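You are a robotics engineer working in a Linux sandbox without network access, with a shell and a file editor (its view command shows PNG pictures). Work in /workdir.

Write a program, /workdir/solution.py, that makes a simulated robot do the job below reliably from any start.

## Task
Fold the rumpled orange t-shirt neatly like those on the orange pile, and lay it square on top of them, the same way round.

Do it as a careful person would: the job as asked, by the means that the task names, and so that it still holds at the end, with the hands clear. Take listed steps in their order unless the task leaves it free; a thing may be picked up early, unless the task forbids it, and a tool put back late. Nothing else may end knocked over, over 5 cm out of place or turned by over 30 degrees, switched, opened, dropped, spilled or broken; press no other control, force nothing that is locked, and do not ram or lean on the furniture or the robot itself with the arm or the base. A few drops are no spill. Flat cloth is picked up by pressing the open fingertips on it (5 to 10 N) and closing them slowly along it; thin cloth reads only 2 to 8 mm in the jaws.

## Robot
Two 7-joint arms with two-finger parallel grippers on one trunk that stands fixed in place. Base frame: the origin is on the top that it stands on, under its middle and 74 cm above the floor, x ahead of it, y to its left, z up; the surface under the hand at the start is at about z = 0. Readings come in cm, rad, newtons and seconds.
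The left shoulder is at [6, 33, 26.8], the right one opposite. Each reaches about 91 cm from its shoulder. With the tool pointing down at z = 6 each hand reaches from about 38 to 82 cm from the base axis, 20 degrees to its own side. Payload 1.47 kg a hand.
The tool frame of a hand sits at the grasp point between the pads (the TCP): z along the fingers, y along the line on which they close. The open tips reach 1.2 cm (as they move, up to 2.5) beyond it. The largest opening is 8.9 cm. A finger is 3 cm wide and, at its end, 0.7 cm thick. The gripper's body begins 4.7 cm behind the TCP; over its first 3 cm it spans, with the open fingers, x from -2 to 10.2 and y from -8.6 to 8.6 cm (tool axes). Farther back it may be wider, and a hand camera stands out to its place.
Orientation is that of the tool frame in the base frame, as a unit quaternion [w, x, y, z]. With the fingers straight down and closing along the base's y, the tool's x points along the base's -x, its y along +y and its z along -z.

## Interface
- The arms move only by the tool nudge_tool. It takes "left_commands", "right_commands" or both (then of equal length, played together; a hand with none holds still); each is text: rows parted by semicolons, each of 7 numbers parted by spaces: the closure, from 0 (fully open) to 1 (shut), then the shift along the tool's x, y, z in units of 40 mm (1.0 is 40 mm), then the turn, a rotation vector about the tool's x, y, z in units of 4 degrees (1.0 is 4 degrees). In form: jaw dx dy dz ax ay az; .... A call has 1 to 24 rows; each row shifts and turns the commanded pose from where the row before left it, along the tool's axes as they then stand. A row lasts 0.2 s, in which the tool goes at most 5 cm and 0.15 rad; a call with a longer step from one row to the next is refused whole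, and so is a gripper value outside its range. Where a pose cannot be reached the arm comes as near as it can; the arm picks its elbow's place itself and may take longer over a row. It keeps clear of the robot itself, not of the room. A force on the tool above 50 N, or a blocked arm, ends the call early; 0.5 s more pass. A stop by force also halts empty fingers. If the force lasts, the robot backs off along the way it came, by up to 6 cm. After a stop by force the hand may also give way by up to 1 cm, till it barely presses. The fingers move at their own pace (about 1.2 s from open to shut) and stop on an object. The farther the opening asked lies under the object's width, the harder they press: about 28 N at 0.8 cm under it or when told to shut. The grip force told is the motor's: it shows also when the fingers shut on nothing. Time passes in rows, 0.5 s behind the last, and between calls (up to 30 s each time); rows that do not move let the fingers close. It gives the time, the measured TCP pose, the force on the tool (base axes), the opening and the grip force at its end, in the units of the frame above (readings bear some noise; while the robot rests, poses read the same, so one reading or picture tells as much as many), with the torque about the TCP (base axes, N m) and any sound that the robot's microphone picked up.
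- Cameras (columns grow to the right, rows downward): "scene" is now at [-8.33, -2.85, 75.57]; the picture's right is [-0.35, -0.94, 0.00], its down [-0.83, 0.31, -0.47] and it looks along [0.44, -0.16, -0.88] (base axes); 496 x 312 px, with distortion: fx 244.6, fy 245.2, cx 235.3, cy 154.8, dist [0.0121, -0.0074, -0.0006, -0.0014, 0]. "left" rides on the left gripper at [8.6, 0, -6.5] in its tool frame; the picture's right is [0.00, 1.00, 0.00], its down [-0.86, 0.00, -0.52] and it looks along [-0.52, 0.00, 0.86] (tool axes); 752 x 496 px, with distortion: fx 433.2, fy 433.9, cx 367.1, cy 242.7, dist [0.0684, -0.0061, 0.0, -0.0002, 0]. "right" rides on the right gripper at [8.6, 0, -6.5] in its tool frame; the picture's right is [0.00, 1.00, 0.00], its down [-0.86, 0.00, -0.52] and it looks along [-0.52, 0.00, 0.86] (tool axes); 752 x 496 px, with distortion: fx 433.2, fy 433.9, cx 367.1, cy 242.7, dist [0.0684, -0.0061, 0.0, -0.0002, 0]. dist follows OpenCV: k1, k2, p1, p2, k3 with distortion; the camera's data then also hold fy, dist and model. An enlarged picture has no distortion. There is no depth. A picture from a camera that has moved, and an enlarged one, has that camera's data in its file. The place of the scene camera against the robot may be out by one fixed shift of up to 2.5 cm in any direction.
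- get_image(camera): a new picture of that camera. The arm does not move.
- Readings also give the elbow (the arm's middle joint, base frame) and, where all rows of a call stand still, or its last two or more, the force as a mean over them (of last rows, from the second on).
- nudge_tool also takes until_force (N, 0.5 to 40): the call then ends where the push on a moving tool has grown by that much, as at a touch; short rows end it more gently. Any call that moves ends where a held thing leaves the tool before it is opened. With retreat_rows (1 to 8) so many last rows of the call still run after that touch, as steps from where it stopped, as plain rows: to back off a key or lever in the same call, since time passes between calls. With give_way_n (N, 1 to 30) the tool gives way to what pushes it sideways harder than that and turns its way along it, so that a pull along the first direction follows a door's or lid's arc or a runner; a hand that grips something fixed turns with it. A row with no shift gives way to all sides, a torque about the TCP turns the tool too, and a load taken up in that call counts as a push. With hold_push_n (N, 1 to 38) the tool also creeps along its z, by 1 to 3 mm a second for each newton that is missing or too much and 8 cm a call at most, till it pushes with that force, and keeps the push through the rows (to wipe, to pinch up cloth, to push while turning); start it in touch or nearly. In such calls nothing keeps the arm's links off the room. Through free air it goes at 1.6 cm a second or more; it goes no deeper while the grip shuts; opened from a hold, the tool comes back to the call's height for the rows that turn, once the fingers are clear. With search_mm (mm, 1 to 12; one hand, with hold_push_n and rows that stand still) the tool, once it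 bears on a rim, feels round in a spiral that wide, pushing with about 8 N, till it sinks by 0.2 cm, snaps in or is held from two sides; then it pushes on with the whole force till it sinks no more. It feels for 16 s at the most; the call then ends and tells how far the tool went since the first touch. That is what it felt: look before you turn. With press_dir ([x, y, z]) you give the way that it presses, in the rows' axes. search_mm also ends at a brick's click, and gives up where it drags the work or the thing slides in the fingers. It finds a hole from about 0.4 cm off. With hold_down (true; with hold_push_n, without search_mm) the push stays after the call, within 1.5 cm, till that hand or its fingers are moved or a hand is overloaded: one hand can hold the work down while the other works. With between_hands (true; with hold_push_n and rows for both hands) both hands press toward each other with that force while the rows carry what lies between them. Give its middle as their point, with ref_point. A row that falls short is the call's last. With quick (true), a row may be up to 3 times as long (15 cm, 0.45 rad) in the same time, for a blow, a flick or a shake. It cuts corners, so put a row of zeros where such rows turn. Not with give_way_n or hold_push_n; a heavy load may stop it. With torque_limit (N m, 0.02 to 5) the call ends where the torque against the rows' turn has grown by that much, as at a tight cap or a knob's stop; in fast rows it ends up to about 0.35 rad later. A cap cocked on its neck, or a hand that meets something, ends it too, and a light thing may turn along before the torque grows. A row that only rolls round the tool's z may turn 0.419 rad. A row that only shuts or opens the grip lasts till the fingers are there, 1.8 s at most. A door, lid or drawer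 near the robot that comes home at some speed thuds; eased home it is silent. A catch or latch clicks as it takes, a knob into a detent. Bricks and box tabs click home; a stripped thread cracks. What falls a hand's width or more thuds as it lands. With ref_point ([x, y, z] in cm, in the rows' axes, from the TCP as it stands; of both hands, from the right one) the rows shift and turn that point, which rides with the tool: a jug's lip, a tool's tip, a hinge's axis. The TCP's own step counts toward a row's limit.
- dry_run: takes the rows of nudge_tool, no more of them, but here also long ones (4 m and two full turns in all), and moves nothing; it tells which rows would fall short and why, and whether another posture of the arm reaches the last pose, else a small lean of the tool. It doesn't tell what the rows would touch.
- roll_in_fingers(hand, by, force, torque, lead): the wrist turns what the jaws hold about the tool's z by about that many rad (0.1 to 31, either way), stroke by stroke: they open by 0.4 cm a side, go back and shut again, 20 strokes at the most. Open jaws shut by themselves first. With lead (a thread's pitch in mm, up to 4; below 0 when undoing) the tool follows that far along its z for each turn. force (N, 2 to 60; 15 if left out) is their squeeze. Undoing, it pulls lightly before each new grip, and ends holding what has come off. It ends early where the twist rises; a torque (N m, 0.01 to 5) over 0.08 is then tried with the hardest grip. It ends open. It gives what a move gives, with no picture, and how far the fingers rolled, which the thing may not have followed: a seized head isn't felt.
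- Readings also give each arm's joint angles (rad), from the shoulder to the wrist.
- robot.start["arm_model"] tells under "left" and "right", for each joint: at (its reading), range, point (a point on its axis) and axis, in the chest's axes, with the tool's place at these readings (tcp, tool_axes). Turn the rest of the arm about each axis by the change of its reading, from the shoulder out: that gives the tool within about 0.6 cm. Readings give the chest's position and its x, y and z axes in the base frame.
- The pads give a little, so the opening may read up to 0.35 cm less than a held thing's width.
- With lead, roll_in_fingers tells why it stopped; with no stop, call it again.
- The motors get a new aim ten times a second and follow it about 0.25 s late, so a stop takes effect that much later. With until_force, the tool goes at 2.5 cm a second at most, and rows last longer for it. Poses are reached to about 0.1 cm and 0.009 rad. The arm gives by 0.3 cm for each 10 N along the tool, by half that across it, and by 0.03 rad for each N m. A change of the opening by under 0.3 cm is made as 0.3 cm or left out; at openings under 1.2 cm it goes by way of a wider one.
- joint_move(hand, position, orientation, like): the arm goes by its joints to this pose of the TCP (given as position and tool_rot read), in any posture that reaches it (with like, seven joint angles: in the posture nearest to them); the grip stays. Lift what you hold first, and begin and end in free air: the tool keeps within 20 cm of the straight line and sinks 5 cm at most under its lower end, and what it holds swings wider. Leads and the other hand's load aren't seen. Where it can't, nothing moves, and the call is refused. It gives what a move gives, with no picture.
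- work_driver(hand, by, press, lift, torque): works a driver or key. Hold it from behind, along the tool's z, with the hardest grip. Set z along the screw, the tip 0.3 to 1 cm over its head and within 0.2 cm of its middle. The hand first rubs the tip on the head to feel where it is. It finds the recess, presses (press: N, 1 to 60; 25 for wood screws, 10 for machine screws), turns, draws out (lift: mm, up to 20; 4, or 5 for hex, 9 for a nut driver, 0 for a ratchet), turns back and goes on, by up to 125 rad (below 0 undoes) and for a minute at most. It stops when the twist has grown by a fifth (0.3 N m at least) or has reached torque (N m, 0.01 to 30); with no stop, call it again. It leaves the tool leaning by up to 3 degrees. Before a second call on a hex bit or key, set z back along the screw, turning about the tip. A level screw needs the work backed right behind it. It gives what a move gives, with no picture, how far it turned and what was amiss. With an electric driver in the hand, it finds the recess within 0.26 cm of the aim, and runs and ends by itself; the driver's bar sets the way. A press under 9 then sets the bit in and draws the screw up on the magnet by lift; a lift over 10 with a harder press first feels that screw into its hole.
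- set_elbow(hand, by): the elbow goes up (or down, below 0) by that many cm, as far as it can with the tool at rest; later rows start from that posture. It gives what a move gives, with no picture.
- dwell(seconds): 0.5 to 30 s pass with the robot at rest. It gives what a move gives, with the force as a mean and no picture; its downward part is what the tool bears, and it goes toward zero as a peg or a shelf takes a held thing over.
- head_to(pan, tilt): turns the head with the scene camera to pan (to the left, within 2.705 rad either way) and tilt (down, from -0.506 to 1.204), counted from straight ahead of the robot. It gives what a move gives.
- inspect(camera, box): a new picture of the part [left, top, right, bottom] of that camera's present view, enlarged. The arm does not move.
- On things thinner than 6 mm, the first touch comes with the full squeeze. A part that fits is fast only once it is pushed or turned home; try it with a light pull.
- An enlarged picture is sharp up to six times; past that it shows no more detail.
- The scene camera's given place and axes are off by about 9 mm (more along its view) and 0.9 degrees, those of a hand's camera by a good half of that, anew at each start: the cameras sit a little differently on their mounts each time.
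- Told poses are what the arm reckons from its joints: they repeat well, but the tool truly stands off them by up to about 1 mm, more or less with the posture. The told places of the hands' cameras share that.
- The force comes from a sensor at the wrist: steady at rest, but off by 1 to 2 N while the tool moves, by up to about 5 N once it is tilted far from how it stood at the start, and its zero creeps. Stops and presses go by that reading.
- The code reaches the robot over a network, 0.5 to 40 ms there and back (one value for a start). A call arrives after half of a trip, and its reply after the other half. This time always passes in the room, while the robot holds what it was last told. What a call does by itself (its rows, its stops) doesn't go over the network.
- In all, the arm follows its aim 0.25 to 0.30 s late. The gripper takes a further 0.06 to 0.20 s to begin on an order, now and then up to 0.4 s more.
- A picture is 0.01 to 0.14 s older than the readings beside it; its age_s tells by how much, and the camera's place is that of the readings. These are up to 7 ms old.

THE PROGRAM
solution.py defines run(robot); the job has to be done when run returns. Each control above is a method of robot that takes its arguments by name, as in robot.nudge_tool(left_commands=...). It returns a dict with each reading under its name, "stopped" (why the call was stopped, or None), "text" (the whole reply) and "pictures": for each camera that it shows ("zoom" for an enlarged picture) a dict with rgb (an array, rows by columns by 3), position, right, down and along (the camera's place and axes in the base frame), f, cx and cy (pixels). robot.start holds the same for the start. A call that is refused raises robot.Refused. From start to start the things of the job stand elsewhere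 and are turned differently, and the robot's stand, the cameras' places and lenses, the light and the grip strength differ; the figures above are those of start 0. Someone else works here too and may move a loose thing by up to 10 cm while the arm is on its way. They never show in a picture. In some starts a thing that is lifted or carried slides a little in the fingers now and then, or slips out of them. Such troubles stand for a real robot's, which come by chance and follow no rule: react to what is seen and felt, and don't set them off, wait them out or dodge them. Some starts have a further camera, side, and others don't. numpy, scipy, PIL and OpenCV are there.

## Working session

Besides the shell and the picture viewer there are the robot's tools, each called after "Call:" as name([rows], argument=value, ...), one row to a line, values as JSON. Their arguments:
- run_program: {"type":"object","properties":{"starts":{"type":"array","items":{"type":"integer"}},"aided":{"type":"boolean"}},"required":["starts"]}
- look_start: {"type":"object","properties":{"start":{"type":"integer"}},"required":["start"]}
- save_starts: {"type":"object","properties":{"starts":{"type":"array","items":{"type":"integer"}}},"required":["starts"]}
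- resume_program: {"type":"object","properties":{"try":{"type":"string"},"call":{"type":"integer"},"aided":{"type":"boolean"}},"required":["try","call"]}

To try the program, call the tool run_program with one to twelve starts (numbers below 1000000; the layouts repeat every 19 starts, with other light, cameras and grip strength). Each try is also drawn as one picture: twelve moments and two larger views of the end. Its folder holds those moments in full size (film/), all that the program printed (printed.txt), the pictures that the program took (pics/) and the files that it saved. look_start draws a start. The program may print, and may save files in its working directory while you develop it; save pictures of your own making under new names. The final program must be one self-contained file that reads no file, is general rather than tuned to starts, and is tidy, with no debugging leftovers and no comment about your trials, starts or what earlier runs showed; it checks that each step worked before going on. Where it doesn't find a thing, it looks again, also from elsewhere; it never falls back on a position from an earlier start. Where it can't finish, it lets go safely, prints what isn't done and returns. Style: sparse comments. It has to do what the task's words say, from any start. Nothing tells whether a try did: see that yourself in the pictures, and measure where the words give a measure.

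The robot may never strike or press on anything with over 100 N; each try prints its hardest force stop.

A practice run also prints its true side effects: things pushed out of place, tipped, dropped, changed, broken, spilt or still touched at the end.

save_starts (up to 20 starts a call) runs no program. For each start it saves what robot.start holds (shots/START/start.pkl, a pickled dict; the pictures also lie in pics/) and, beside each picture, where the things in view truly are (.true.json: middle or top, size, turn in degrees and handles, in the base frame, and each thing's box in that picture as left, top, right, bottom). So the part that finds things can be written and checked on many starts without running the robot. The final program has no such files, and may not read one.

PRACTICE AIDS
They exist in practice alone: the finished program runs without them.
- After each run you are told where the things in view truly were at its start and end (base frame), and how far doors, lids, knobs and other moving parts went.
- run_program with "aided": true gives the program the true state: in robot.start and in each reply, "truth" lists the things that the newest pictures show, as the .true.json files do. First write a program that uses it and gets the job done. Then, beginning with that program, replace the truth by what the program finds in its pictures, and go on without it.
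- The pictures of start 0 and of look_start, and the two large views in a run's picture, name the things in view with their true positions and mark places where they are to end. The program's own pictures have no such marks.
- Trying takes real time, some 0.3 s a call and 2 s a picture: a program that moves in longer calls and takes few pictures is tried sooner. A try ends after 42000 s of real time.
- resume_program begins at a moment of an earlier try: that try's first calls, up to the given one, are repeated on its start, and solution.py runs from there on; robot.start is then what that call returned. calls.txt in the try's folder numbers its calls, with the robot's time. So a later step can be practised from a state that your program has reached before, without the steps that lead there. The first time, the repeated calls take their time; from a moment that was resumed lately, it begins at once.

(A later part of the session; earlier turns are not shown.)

```bash
cd /workdir; python3 -c "
import pickle,numpy as np,cv2
for cam in ['left','right']:
  ims=[]
  for s in range(19):
    d=pickle.load(open(f'shots/{s}/start.pkl','rb'))
    im=d['pictures'][cam]['rgb']
    im=cv2.resize(im,(470,310),interpolation=cv2.INTER_AREA).copy()
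    cv2.putText(im,str(s),(5,25),0,1,(255,0,0),2)
    ims.append(im)
  ims.append(ims[0]*0)
  g=np.vstack([np.hstack(ims[i*4:i*4+4]) for i in range(5)])
  cv2.imwrite(f'tmp/all_{cam}.png',g[:,:,::-1])
"
```

```text
(no output)
```

View /workdir/tmp/all_left.png

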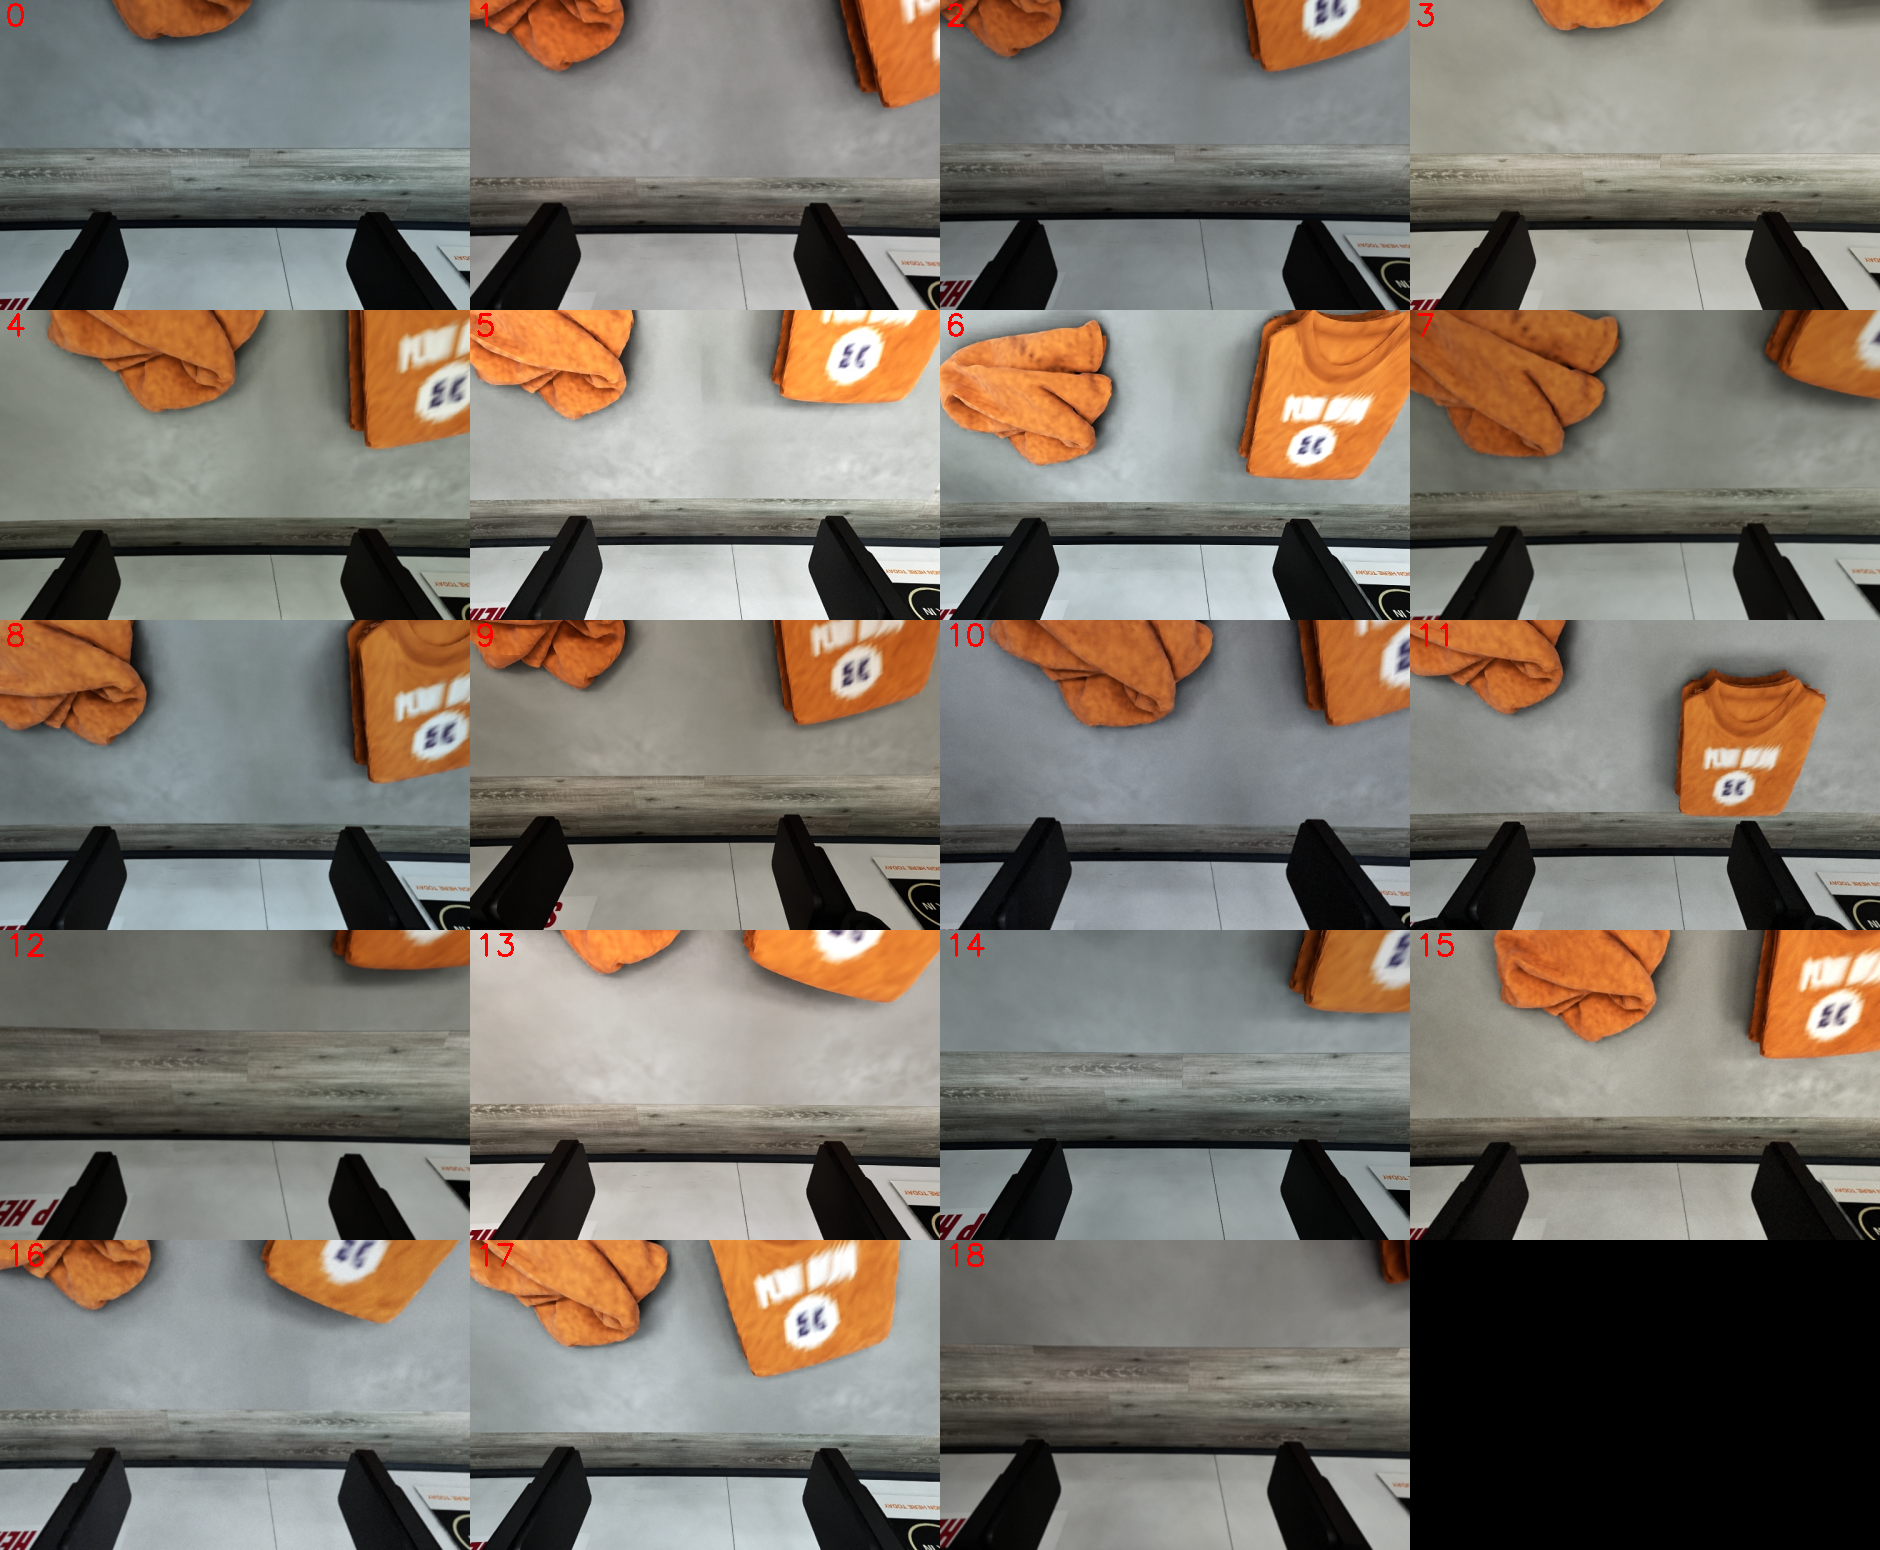

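View /workdir/tmp/all_right.png

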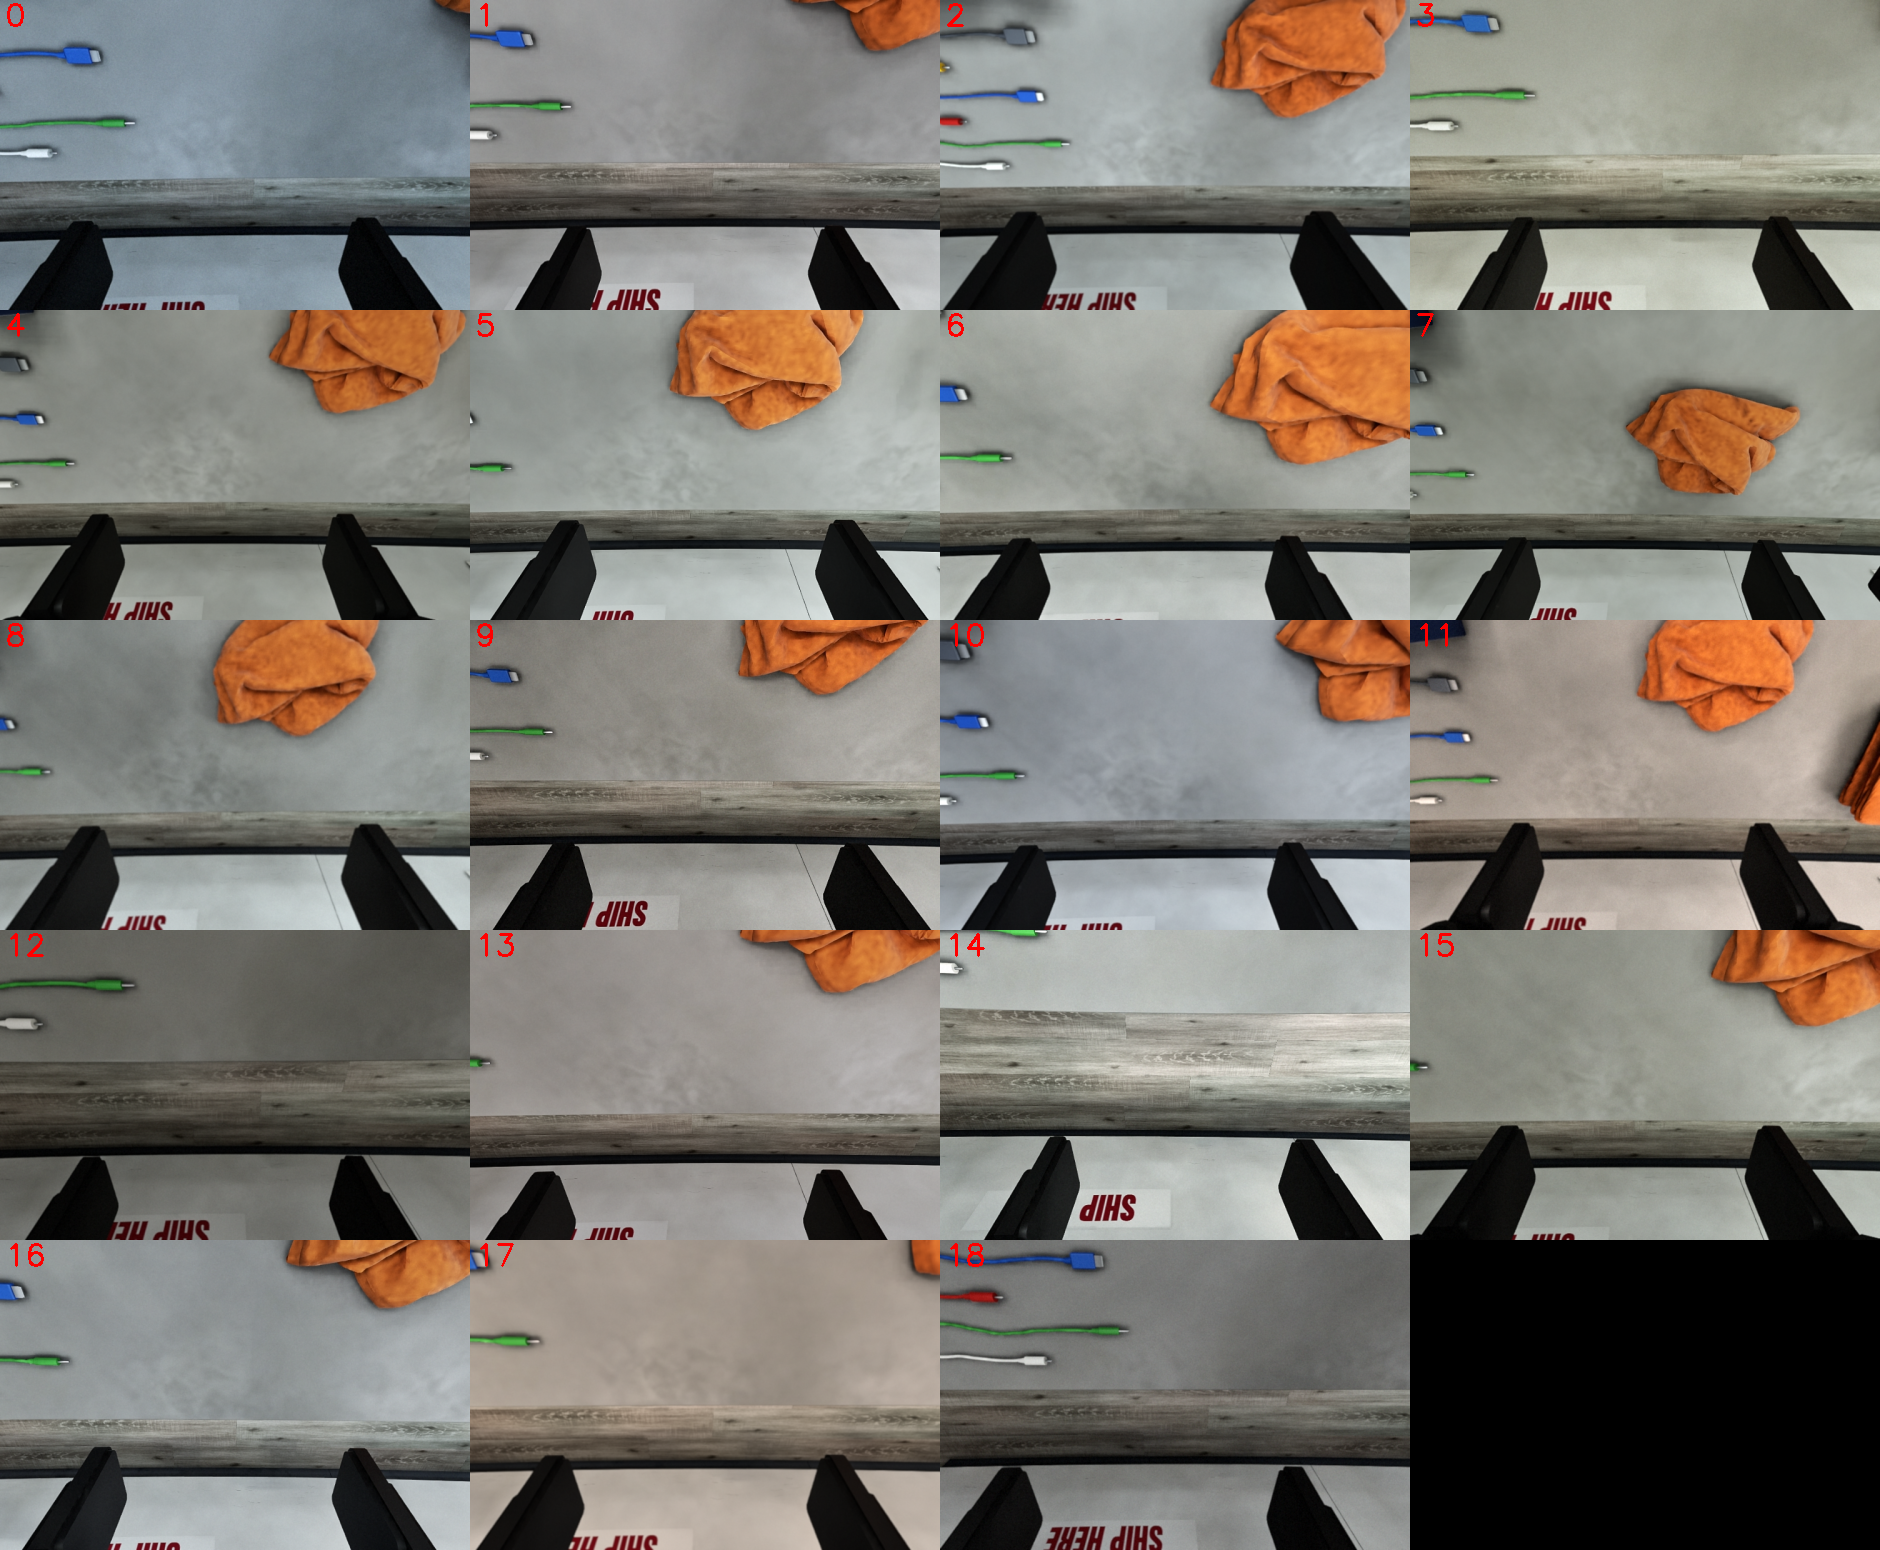

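```bash
mkdir -p /workdir/src && cd /workdir && cat > src/base0.py <<'EOF'
import time, pickle
import numpy as np
import cv2
from scipy.spatial.transform import Rotation as Rot

HANDS = ("left", "right")

def quat_R(q):
    return Rot.from_quat([q[1], q[2], q[3], q[0]]).as_matrix()

def R_quat(R):
    q = Rot.from_matrix(R).as_quat()
    return [float(q[3]), float(q[0]), float(q[1]), float(q[2])]

DOWN = np.diag([-1.0, 1.0, -1.0])

def tool(yaw=0.0, pitch=0.0, roll=0.0):
    """yaw about base z; pitch > 0 points the fingers toward the tool's front (away from its camera)."""
    return (Rot.from_euler("z", yaw, degrees=True) * Rot.from_euler("y", -pitch, degrees=True)
            * Rot.from_euler("x", roll, degrees=True)).as_matrix() @ DOWN

class Bot:
    def __init__(self, robot):
        self.r = robot
        self.s = dict(robot.start)
        self.jaw = {h: (0.0 if self.s[h + "_gripper_width"] > 8 else 1.0 if self.s[h + "_gripper_width"] < 1.5 else 1 - self.s[h + "_gripper_width"] / 8.88) for h in HANDS}
        self.n = 0
    def take(self, out):
        self.s.update({k: v for k, v in out.items()})
        return out
    def pos(self, h): return np.array(self.s[h + "_position"], float)
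    def rot(self, h): return quat_R(self.s[h + "_tool_rot"])
    def force(self, h): return np.array(self.s[h + "_wrist_force"], float)
    def width(self, h): return self.s[h + "_gripper_width"]
    def rows(self, h, poses):
        p, R = self.pos(h), self.rot(h)
        out = []
        for q, S, j in poses:
            d = R.T @ (q - p) / 4.0
            a = Rot.from_matrix(R.T @ S).as_rotvec(degrees=True) / 4.0
            out.append(" ".join("%.4f" % v for v in (j, *d, *a)))
            p, R = q, S
        return "; ".join(out)
    def play(self, paths, **kw):
        n = max(len(v) for v in paths.values())
        paths = {h: list(v) + [v[-1]] * (n - len(v)) for h, v in paths.items()}
        k = -(-n // 24)
        size = -(-n // k)
        for i in range(0, n, size):
            args = {h + "_commands": self.rows(h, v[i:i + size]) for h, v in paths.items()}
            out = self.take(self.r.nudge_tool(**args, **kw))
            if out["stopped"]:
                print("stopped:", out["stopped"])
                break
        for h, v in paths.items():
            self.jaw[h] = v[-1][2]
        return out
    def plan(self, goals, step=4.5, turn=0.13):
        """goals: hand -> list of (pos, R, jaw) waypoints; both hands pass theirs together."""
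        cur = {h: (self.pos(h), self.rot(h), self.jaw[h]) for h in goals}
        paths = {h: [] for h in goals}
        for i in range(max(len(v) for v in goals.values())):
            nxt, n = {}, 1
            for h, v in goals.items():
                w = list(v[min(i, len(v) - 1)]) + [None] * 2
                p = cur[h][0] if w[0] is None else np.array(w[0], float)
                R = cur[h][1] if w[1] is None else w[1]
                j = cur[h][2] if w[2] is None else w[2]
                nxt[h] = (p, R, j)
                n = max(n, int(np.ceil(np.linalg.norm(p - cur[h][0]) / step)),
                        int(np.ceil(Rot.from_matrix(cur[h][1].T @ R).magnitude() / turn)))
            for h in goals:
                (p0, R0, j0), (p1, R1, j1) = cur[h], nxt[h]
                rv = Rot.from_matrix(R0.T @ R1).as_rotvec()
                for k in range(1, n + 1):
                    t = k / n
                    paths[h].append((p0 + (p1 - p0) * t, R0 @ Rot.from_rotvec(rv * t).as_matrix(), j0 + (j1 - j0) * t))
            cur = nxt
        return paths
    def go(self, step=4.5, kw={}, **goals):
        goals = {h: (v if isinstance(v, list) else [v]) for h, v in goals.items()}
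        return self.play(self.plan(goals, step), **kw)
    def look(self, h, name=None):
        out = self.take(self.r.get_image(camera=h))
        pic = out["pictures"][h]
        if name:
            pickle.dump({"pic": pic, "truth": out.get("truth")}, open(f"{name}.pkl", "wb"))
        return pic
    def show(self, tag=""):
        s = self.s
        print(tag, "t=%.1f" % s["t"], "real=%.0f" % (time.time() - T0), *[f"{h[0]}: {s[h+'_position']} F{s[h+'_wrist_force']} w{s[h+'_gripper_width']} q{s[h+'_joint angles']}" for h in HANDS], sep="  ")
T0 = time.time()
EOF
cat > src/e1.py <<'EOF'
def run(robot):
    b = Bot(robot)
    print([m for m in dir(robot) if not m.startswith('_')])
    print(robot.start.keys())
    b.show()
    out = b.go(left=([38, 18, 50], tool(0, -31)), right=([38, -22, 50], tool(0, -31)))
    print(out["text"]); print(out.keys(), out["pictures"].keys())
    b.show()
    b.look("left", "a"); b.look("right", "b")
    b.show()
    b.go(left=([28, 15, 45], tool(0, -40)), right=([28, -15, 45], tool(0, -40)))
    b.show()
    b.look("left", "c"); out = robot.get_image(camera="right"); print(out["text"]); print(out.get("truth"))
    b.go(left=([22, 17, 25], tool(0, -31)), right=([30, -20, 45], tool(0, -31)))
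    b.show()
    b.look("left", "d")
    b.go(left=([30, 25, 45], tool(0, -31)), right=([25, -8, 22], tool(0, -31)))
    b.show()
    b.look("right", "e")
    b.show()
EOF
cat src/base0.py src/e1.py > solution.py
```

```text
(no output)
```

Call:
run_program(starts=[0], aided=true)

```text
start 0: the program ran to its end; ended at 8 s after 10 calls; force stops 0; side effects: none; picture: runs/003_start0/film.png
truly, at the start (base frame, cm): orange t-shirt middle [31.9, -7.7, 2.6], its own corners (two of the hem, then the upper outer ends) [[30.3, -6.7, 0.1], [32.5, -13.0, 0.1], [34.0, -16.9, 0.5], [26.8, 0.8, 0.1]], the middle of its top edge [29.8, -19.0, 0.1], 24% lying open; green plug middle [47.1, -58.7, 0.5], turned 0.0 degrees; blue plug middle [38.6, -60.9, 0.5], turned 0.0 degrees; folded orange t-shirt middle [24.9, 16.7, 5.2], turned 84.0 degrees; folded orange t-shirt middle [24.7, 17.8, 3.1], turned 85.0 degrees; folded orange t-shirt middle [24.1, 17.5, 1.0], turned 82.0 degrees
truly, at the end (base frame, cm): orange t-shirt middle [31.9, -7.7, 2.6], its own corners (two of the hem, then the upper outer ends) [[30.3, -6.7, 0.1], [32.5, -13.0, 0.1], [34.0, -16.9, 0.5], [26.8, 0.8, 0.1]], the middle of its top edge [29.8, -19.0, 0.1], 24% lying open; folded orange t-shirt middle [24.9, 16.7, 5.2], turned 84.0 degrees; folded orange t-shirt middle [24.7, 17.8, 3.1], turned 85.0 degrees; folded orange t-shirt middle [24.1, 17.5, 1.0], turned 82.0 degrees
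e', 'left_moment', 'left_gripper_width', 'left_grasp_force', 'left_joint angles', 'left_elbow', 'right_position', 'right_tool_rot', 'right_wrist_force', 'right_moment', 'right_gripper_width', 'right_grasp_force', 'right_joint angles', 'right_elbow', "left joints allow a turn about the tool's z of", "right joints allow a turn about the tool's z of", 'chest position', 'chest axes', 'head pan, tilt', 'truth', 'pictures']) dict_keys([])
  t=2.2  real=7  l: [37.99, 17.98, 50.0] F[0.7, -1.3, 0.2] w8.88 q[0.358, 0.236, -0.093, 0.93, 0.264, 2.478, -2.712]  r: [37.99, -22.0, 50.06] F[0.0, -0.2, 0.2] w8.88 q[-2.063, -0.501, 1.641, 0.922, 0.499, 2.627, 2.988]
  t=2.2  real=10  l: [37.99, 17.98, 50.0] F[0.7, -1.3, 0.2] w8.88 q[0.358, 0.236, -0.093, 0.93, 0.264, 2.478, -2.712]  r: [37.99, -22.0, 50.06] F[0.0, -0.2, 0.2] w8.88 q[-2.063, -0.501, 1.641, 0.922, 0.499, 2.627, 2.988]
  t=4.1  real=16  l: [28.02, 15.04, 45.07] F[0.6, -1.0, 0.4] w8.88 q[0.443, -0.082, -0.035, 1.538, 0.342, 2.32, -2.583]  r: [28.0, -14.98, 45.0] F[0.1, -0.2, -0.1] w8.88 q[-1.548, -0.859, 1.072, 1.407, 0.541, 2.731, 2.71]
taken
[{'name': 'orange t-shirt', 'centre': [31.9, -7.7, 2.6], 'corners': [[42.2, -13.3, 0.5], [39.5, -1.1, 3.1], [23.8, 3.1, 0.8], [26.5, -17.8, 0.8]], 'top_z': 7.3, 'own_corners': [[30.3, -6.7, 0.1], [32.5, -13.0, 0.1], [34.0, -16.9, 0.5], [26.8, 0.8, 0.1]], 'lies_open': 0.24, 'neck': [29.8, -19.0, 0.1]}, {'name': 'folded orange t-shirt', 'centre': [24.9, 16.7, 5.2], 'size': [18.9, 22.9, 2.1], 'yaw': 84.0, 'tilt': 0, 'foot_top_z': [4.2, 6.2]}, {'name': 'folded orange t-shirt', 'centre': [24.7, 17.8, 3.1], 'size': [18.9, 22.9, 2.1], 'yaw': 85.0, 'tilt': 0, 'foot_top_z': [1.8, 4.3]}, {'name': 'folded orange t-shirt', 'centre': [24.1, 17.5, 1.0], 'size': [18.9, 22.9, 2.1], 'yaw': 82.0, 'tilt':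 0, 'foot_top_z': [-0.2, 2.2]}]
  t=5.7  real=24  l: [21.99, 17.06, 24.97] F[0.9, -1.2, 0.0] w8.88 q[0.466, -0.464, 0.031, 2.421, 0.258, 1.674, -2.688]  r: [29.95, -20.04, 44.98] F[0.1, 0.2, -0.6] w8.88 q[-1.511, -0.841, 0.97, 1.496, 0.475, 2.562, 2.623]
  t=8.1  real=33  l: [29.94, 25.08, 45.1] F[1.1, -1.4, 0.4] w8.88 q[0.403, -0.232, -0.169, 1.628, 0.115, 2.264, -2.84]  r: [25.03, -7.91, 22.0] F[0.0, -0.2, -0.2] w8.88 q[-1.496, -1.868, 0.829, 2.025, 1.031, 2.848, 2.412]
  t=8.1  real=34  l: [29.94, 25.08, 45.1] F[1.1, -1.4, 0.4] w8.88 q[0.403, -0.232, -0.169, 1.628, 0.115, 2.264, -2.84]  r: [25.03, -7.91, 22.0] F[0.0, -0.2, -0.2] w8.88 q[-1.496, -1.868, 0.829, 2.025, 1.031, 2.848, 2.412]
```

```bash
cd /workdir; ls -R runs/003_start0; head -c 3000 runs/003_start0/printed.txt; cat runs/003_start0/calls.txt | cut -c1-200
```

```text
runs/003_start0:
a.pkl
b.pkl
c.pkl
calls.txt
d.pkl
e.pkl
film
film.png
pics
printed.txt
solution.py

runs/003_start0/film:
00_0s.png
01_0s.png
02_0s.png
03_6s.png
04_6s.png
05_6s.png
06_6s.png
07_6s.png
08_6s.png
09_8s.png
10_8s.png
11_8s.png

runs/003_start0/pics:
000_left.json
000_left.png
000_right.json
000_right.png
000_scene.json
000_scene.png
002_left.json
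002_left.png
003_right.json
003_right.png
005_left.json
005_left.png
006_right.json
006_right.png
009_left.json
009_left.png
011_right.json
011_right.png
['Refused', 'start']
dict_keys(['stopped', 'text', 't', 'left_position', 'left_tool_rot', 'left_wrist_force', 'left_moment', 'left_gripper_width', 'left_grasp_force', 'left_joint angles', 'left_elbow', 'right_position', 'right_tool_rot', 'right_wrist_force', 'right_moment', 'right_gripper_width', 'right_grasp_force', 'right_joint angles', 'right_elbow', 'chest position', 'chest axes', 'head pan, tilt', 'truth', 'pictures', 'arm_model'])
  t=0.0  real=0  l: [46.19, -2.55, 26.35] F[0.0, 0.0, 0.0] w8.88 q[0.672, 0.206, 0.058, 1.686, -0.014, 1.251, -2.409]  r: [40.11, -43.97, 28.09] F[0.0, 0.0, 0.0] w8.88 q[-1.042, -0.508, 0.6, 2.276, 0.29, 1.307, 2.562]
t: 2.2
left_position: [37.99, 17.98, 50.0]
left_tool_rot: [-0.264, 0.0, 0.965, -0.004]
left_wrist_force: [0.7, -1.3, 0.2]
left_moment: [0.16, 0.07, -0.09]
left_gripper_width: 8.88
left_grasp_force: 0.1
left_joint angles: [0.358, 0.236, -0.093, 0.93, 0.264, 2.478, -2.712]
left_elbow: [17.32, 29.31, 54.11]
right_position: [37.99, -22.0, 50.06]
right_tool_rot: [-0.263, 0.001, 0.965, 0.0]
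right_wrist_force: [0.0, -0.2, 0.2]
right_moment: [0.02, 0.01, -0.03]
right_gripper_width: 8.88
right_grasp_force: 0.0
right_joint angles: [-2.063, -0.501, 1.641, 0.922, 0.499, 2.627, 2.988]
right_elbow: [17.42, -22.81, 52.31]
left joints allow a turn about the tool's z of: [0.349, -6.109]
right joints allow a turn about the tool's z of: [0.175, -6.283]
chest position: [0.01, 0.01, 26.8]
chest axes: [[1.0, 0.0001, 0.0], [-0.0001, 1.0, 0.0], [0.0, 0.0, 1.0]]
head pan, tilt: [-0.356, 1.084]
dict_keys(['stopped', 'text', 't', 'left_position', 'left_tool_rot', 'left_wrist_force', 'left_moment', 'left_gripper_width', 'left_grasp_force', 'left_joint angles', 'left_elbow', 'right_position', 'right_tool_rot', 'right_wrist_force', 'right_moment', 'right_gripper_width', 'right_grasp_force', 'right_joint angles', 'right_elbow', "left joints allow a turn about the tool's z of", "right joints allow a turn about the tool's z of", 'chest position', 'chest axes', 'head pan, tilt', 'truth', 'pictures']) dict_keys([])
  t=2.2  real=7  l: [37.99, 17.98, 50.0] F[0.7, -1.3, 0.2] w8.88 q[0.358, 0.236, -0.093, 0.93, 0.264, 2.478, -2.712]  r: [37.99, -22.0, 50.06] F[0.0, -0.2, 0.2] w8.88 q[-2.063, -0.501, 1.641, 0.922, 0.499, 2.627, 2.988]
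  t=2.2  real=10  l: [37.99, 17.98, 50.0] F[0.7, -1.3, 0.2] w8.88 q[0.358, 0.236, -0.093, 0.93, 0.264, 2.478, -2.712]  r: [37.99, -22.0, 50.06] F[0.0, -0.2, 0.2] w8.88 q[-2.063, -0.501, 1.641, 0.922, 0.499, 2.627, 2.988]
  t=4.1  real=16  l: [28.02, 15.04, 45.07] F[0.6, -1.0, 0.4] w8.88 q[0.443, -0.082, -0.035, 1.538, 0.342, 2.32, -2.583]  r: [28.0, -14.98, 45.0] F[0.1, -0.2, -0.1] w8.88 q[-1.548, -0.859, 1.072, 1.407, 0.541, 2.731, 2.71]
taken
[{'name': 'orange t-shirt', 'centre': [31.9, -7.7, 2.6], 'corners': [[42.2, -13.3, 0.5], [39.5, -1.1, 3.1], [23.8, 3.1, 0.8], [26.5, -17.8, 0.8]], 'top_z': 7.3, 'own_corners': [[30.3, -6.7, 0.1], [32.5, -13.0, 0.1], [34.0, -16.9, 0.5], [26.8, 0.8, 0.1]], 'lies_open': 1 2.2 s nudge_tool
2 2.2 s get_image
3 2.2 s get_image
4 4.1 s nudge_tool
5 4.1 s get_image
6 4.2 s get_image
7 5.7 s nudge_tool
8 5.7 s get_image
9 8.1 s nudge_tool
10 8.1 s get_image
```

View /workdir/runs/003_start0/film.png

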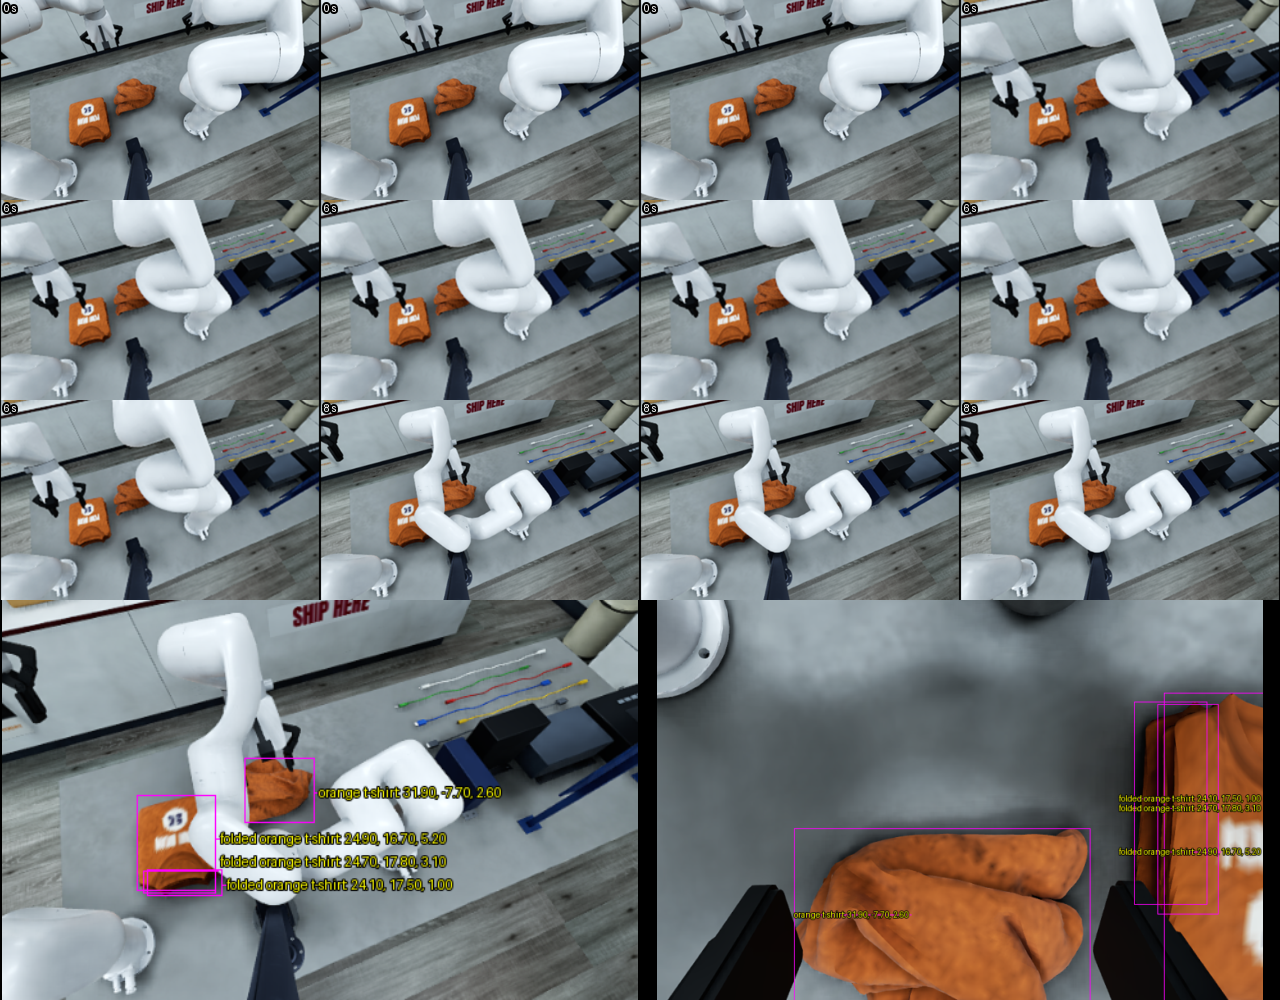

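```bash
cd /workdir; cat > mont.py <<'EOF'
import sys,cv2,numpy as np,glob,os
# usage: mont.py out cols scale files...
out,cols,sc=sys.argv[1],int(sys.argv[2]),float(sys.argv[3])
ims=[]
for f in sys.argv[4:]:
    im=cv2.imread(f)
    if im is None: continue
    im=cv2.resize(im,None,fx=sc,fy=sc,interpolation=cv2.INTER_AREA)
    cv2.putText(im,os.path.basename(f)[:-4],(4,16),0,0.55,(0,255,255),2)
    ims.append(im)
H=max(i.shape[0] for i in ims);W=max(i.shape[1] for i in ims)
ims=[cv2.copyMakeBorder(i,0,H-i.shape[0],0,W-i.shape[1],0) for i in ims]
while len(ims)%cols: ims.append(ims[0]*0)
cv2.imwrite(out,np.vstack([np.hstack(ims[i:i+cols]) for i in range(0,len(ims),cols)]))
EOF
cd runs/003_start0/pics; python3 ../../../mont.py /workdir/tmp/m.png 2 1 002_left.png 003_right.png 005_left.png 006_right.png 009_left.png 011_right.png
```

```text
(no output)
```

View /workdir/tmp/m.png

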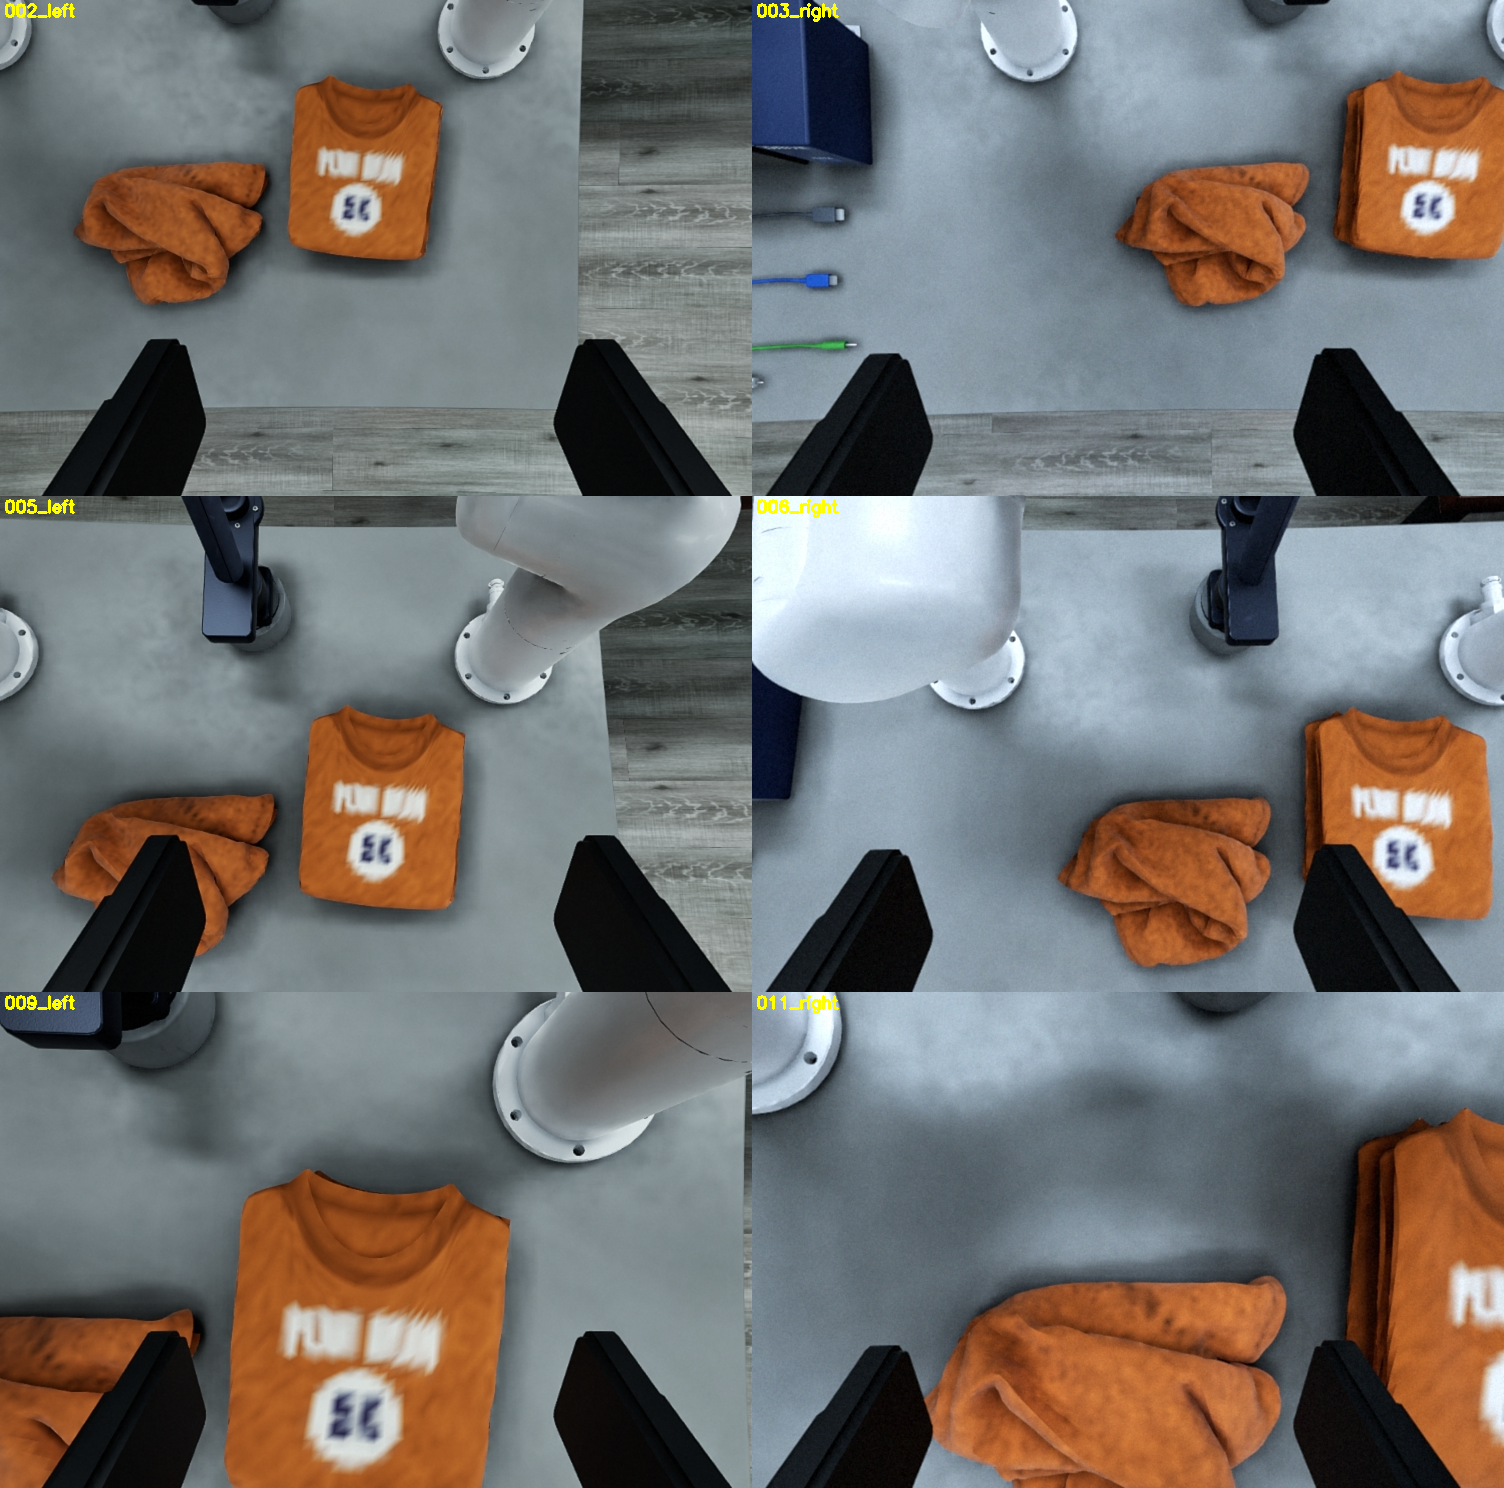

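```bash
cd /workdir; cat > src/e2.py <<'EOF'
def aim(eye, target, up=(0, 0, 1)):
    """tool pose that puts the hand camera at eye looking at target; picture-up toward `up`."""
    eye, target = np.array(eye, float), np.array(target, float)
    a = (target - eye) / np.linalg.norm(target - eye)
    r = np.cross(a, up); r /= np.linalg.norm(r)
    d = np.cross(a, r)
    C = np.array([[0, 1, 0], [-0.857, 0, -0.515], [-0.515, 0, 0.857]]).T
    R = np.array([r, d, a]).T @ np.linalg.inv(C)
    R = Rot.from_matrix(R).as_matrix()
    return eye - R @ np.array([8.6, 0, -6.5]), R

def run(robot):
    b = Bot(robot)
    b.go(left=([38, 25, 35], tool(0, 0)), right=([40, -40, 5], tool(0, 0)))
    b.show()
    for jaw in (0, 0.5, 0.7, 1.0):
        b.go(right=[([40, -40, 3.5], None, jaw), (None, None, jaw), (None, None, jaw), (None, None, jaw)])
        b.play(b.plan({"right": [([40, -40, 0], None, jaw)]}, 0.25), until_force=5)
        b.show("touch %.1f" % jaw)
    t = robot.start["truth"][0]
    c = np.array(t["centre"])
    b.go(right=[([40, -40, 12], None, 0.0), ([c[0], c[1], 12], tool(0, 0), 0)])
    b.look("right", "a")
    b.play(b.plan({"right": [([c[0], c[1], 0], None, 0)]}, 0.5), until_force=5)
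    b.show("on heap")
    b.look("right", "b")
    p = b.pos("right")
    out = b.play({"right": [(p, b.rot("right"), j) for j in list(np.linspace(0.1, 1, 10)) + [1, 1]]}, hold_push_n=6)
    print(out["text"])
    b.show("shut")
    b.look("right", "c")
    b.go(right=[([c[0], c[1], 25], None), ([38, -18, 55], None)], left=aim([38, 30, 30], [38, -18, 30]))
    b.show("lifted")
    b.look("left", "d")
    b.look("right", "e")
    robot.get_image(camera="scene")
EOF
cat src/base0.py src/e2.py > solution.py
```

```text
(no output)
```

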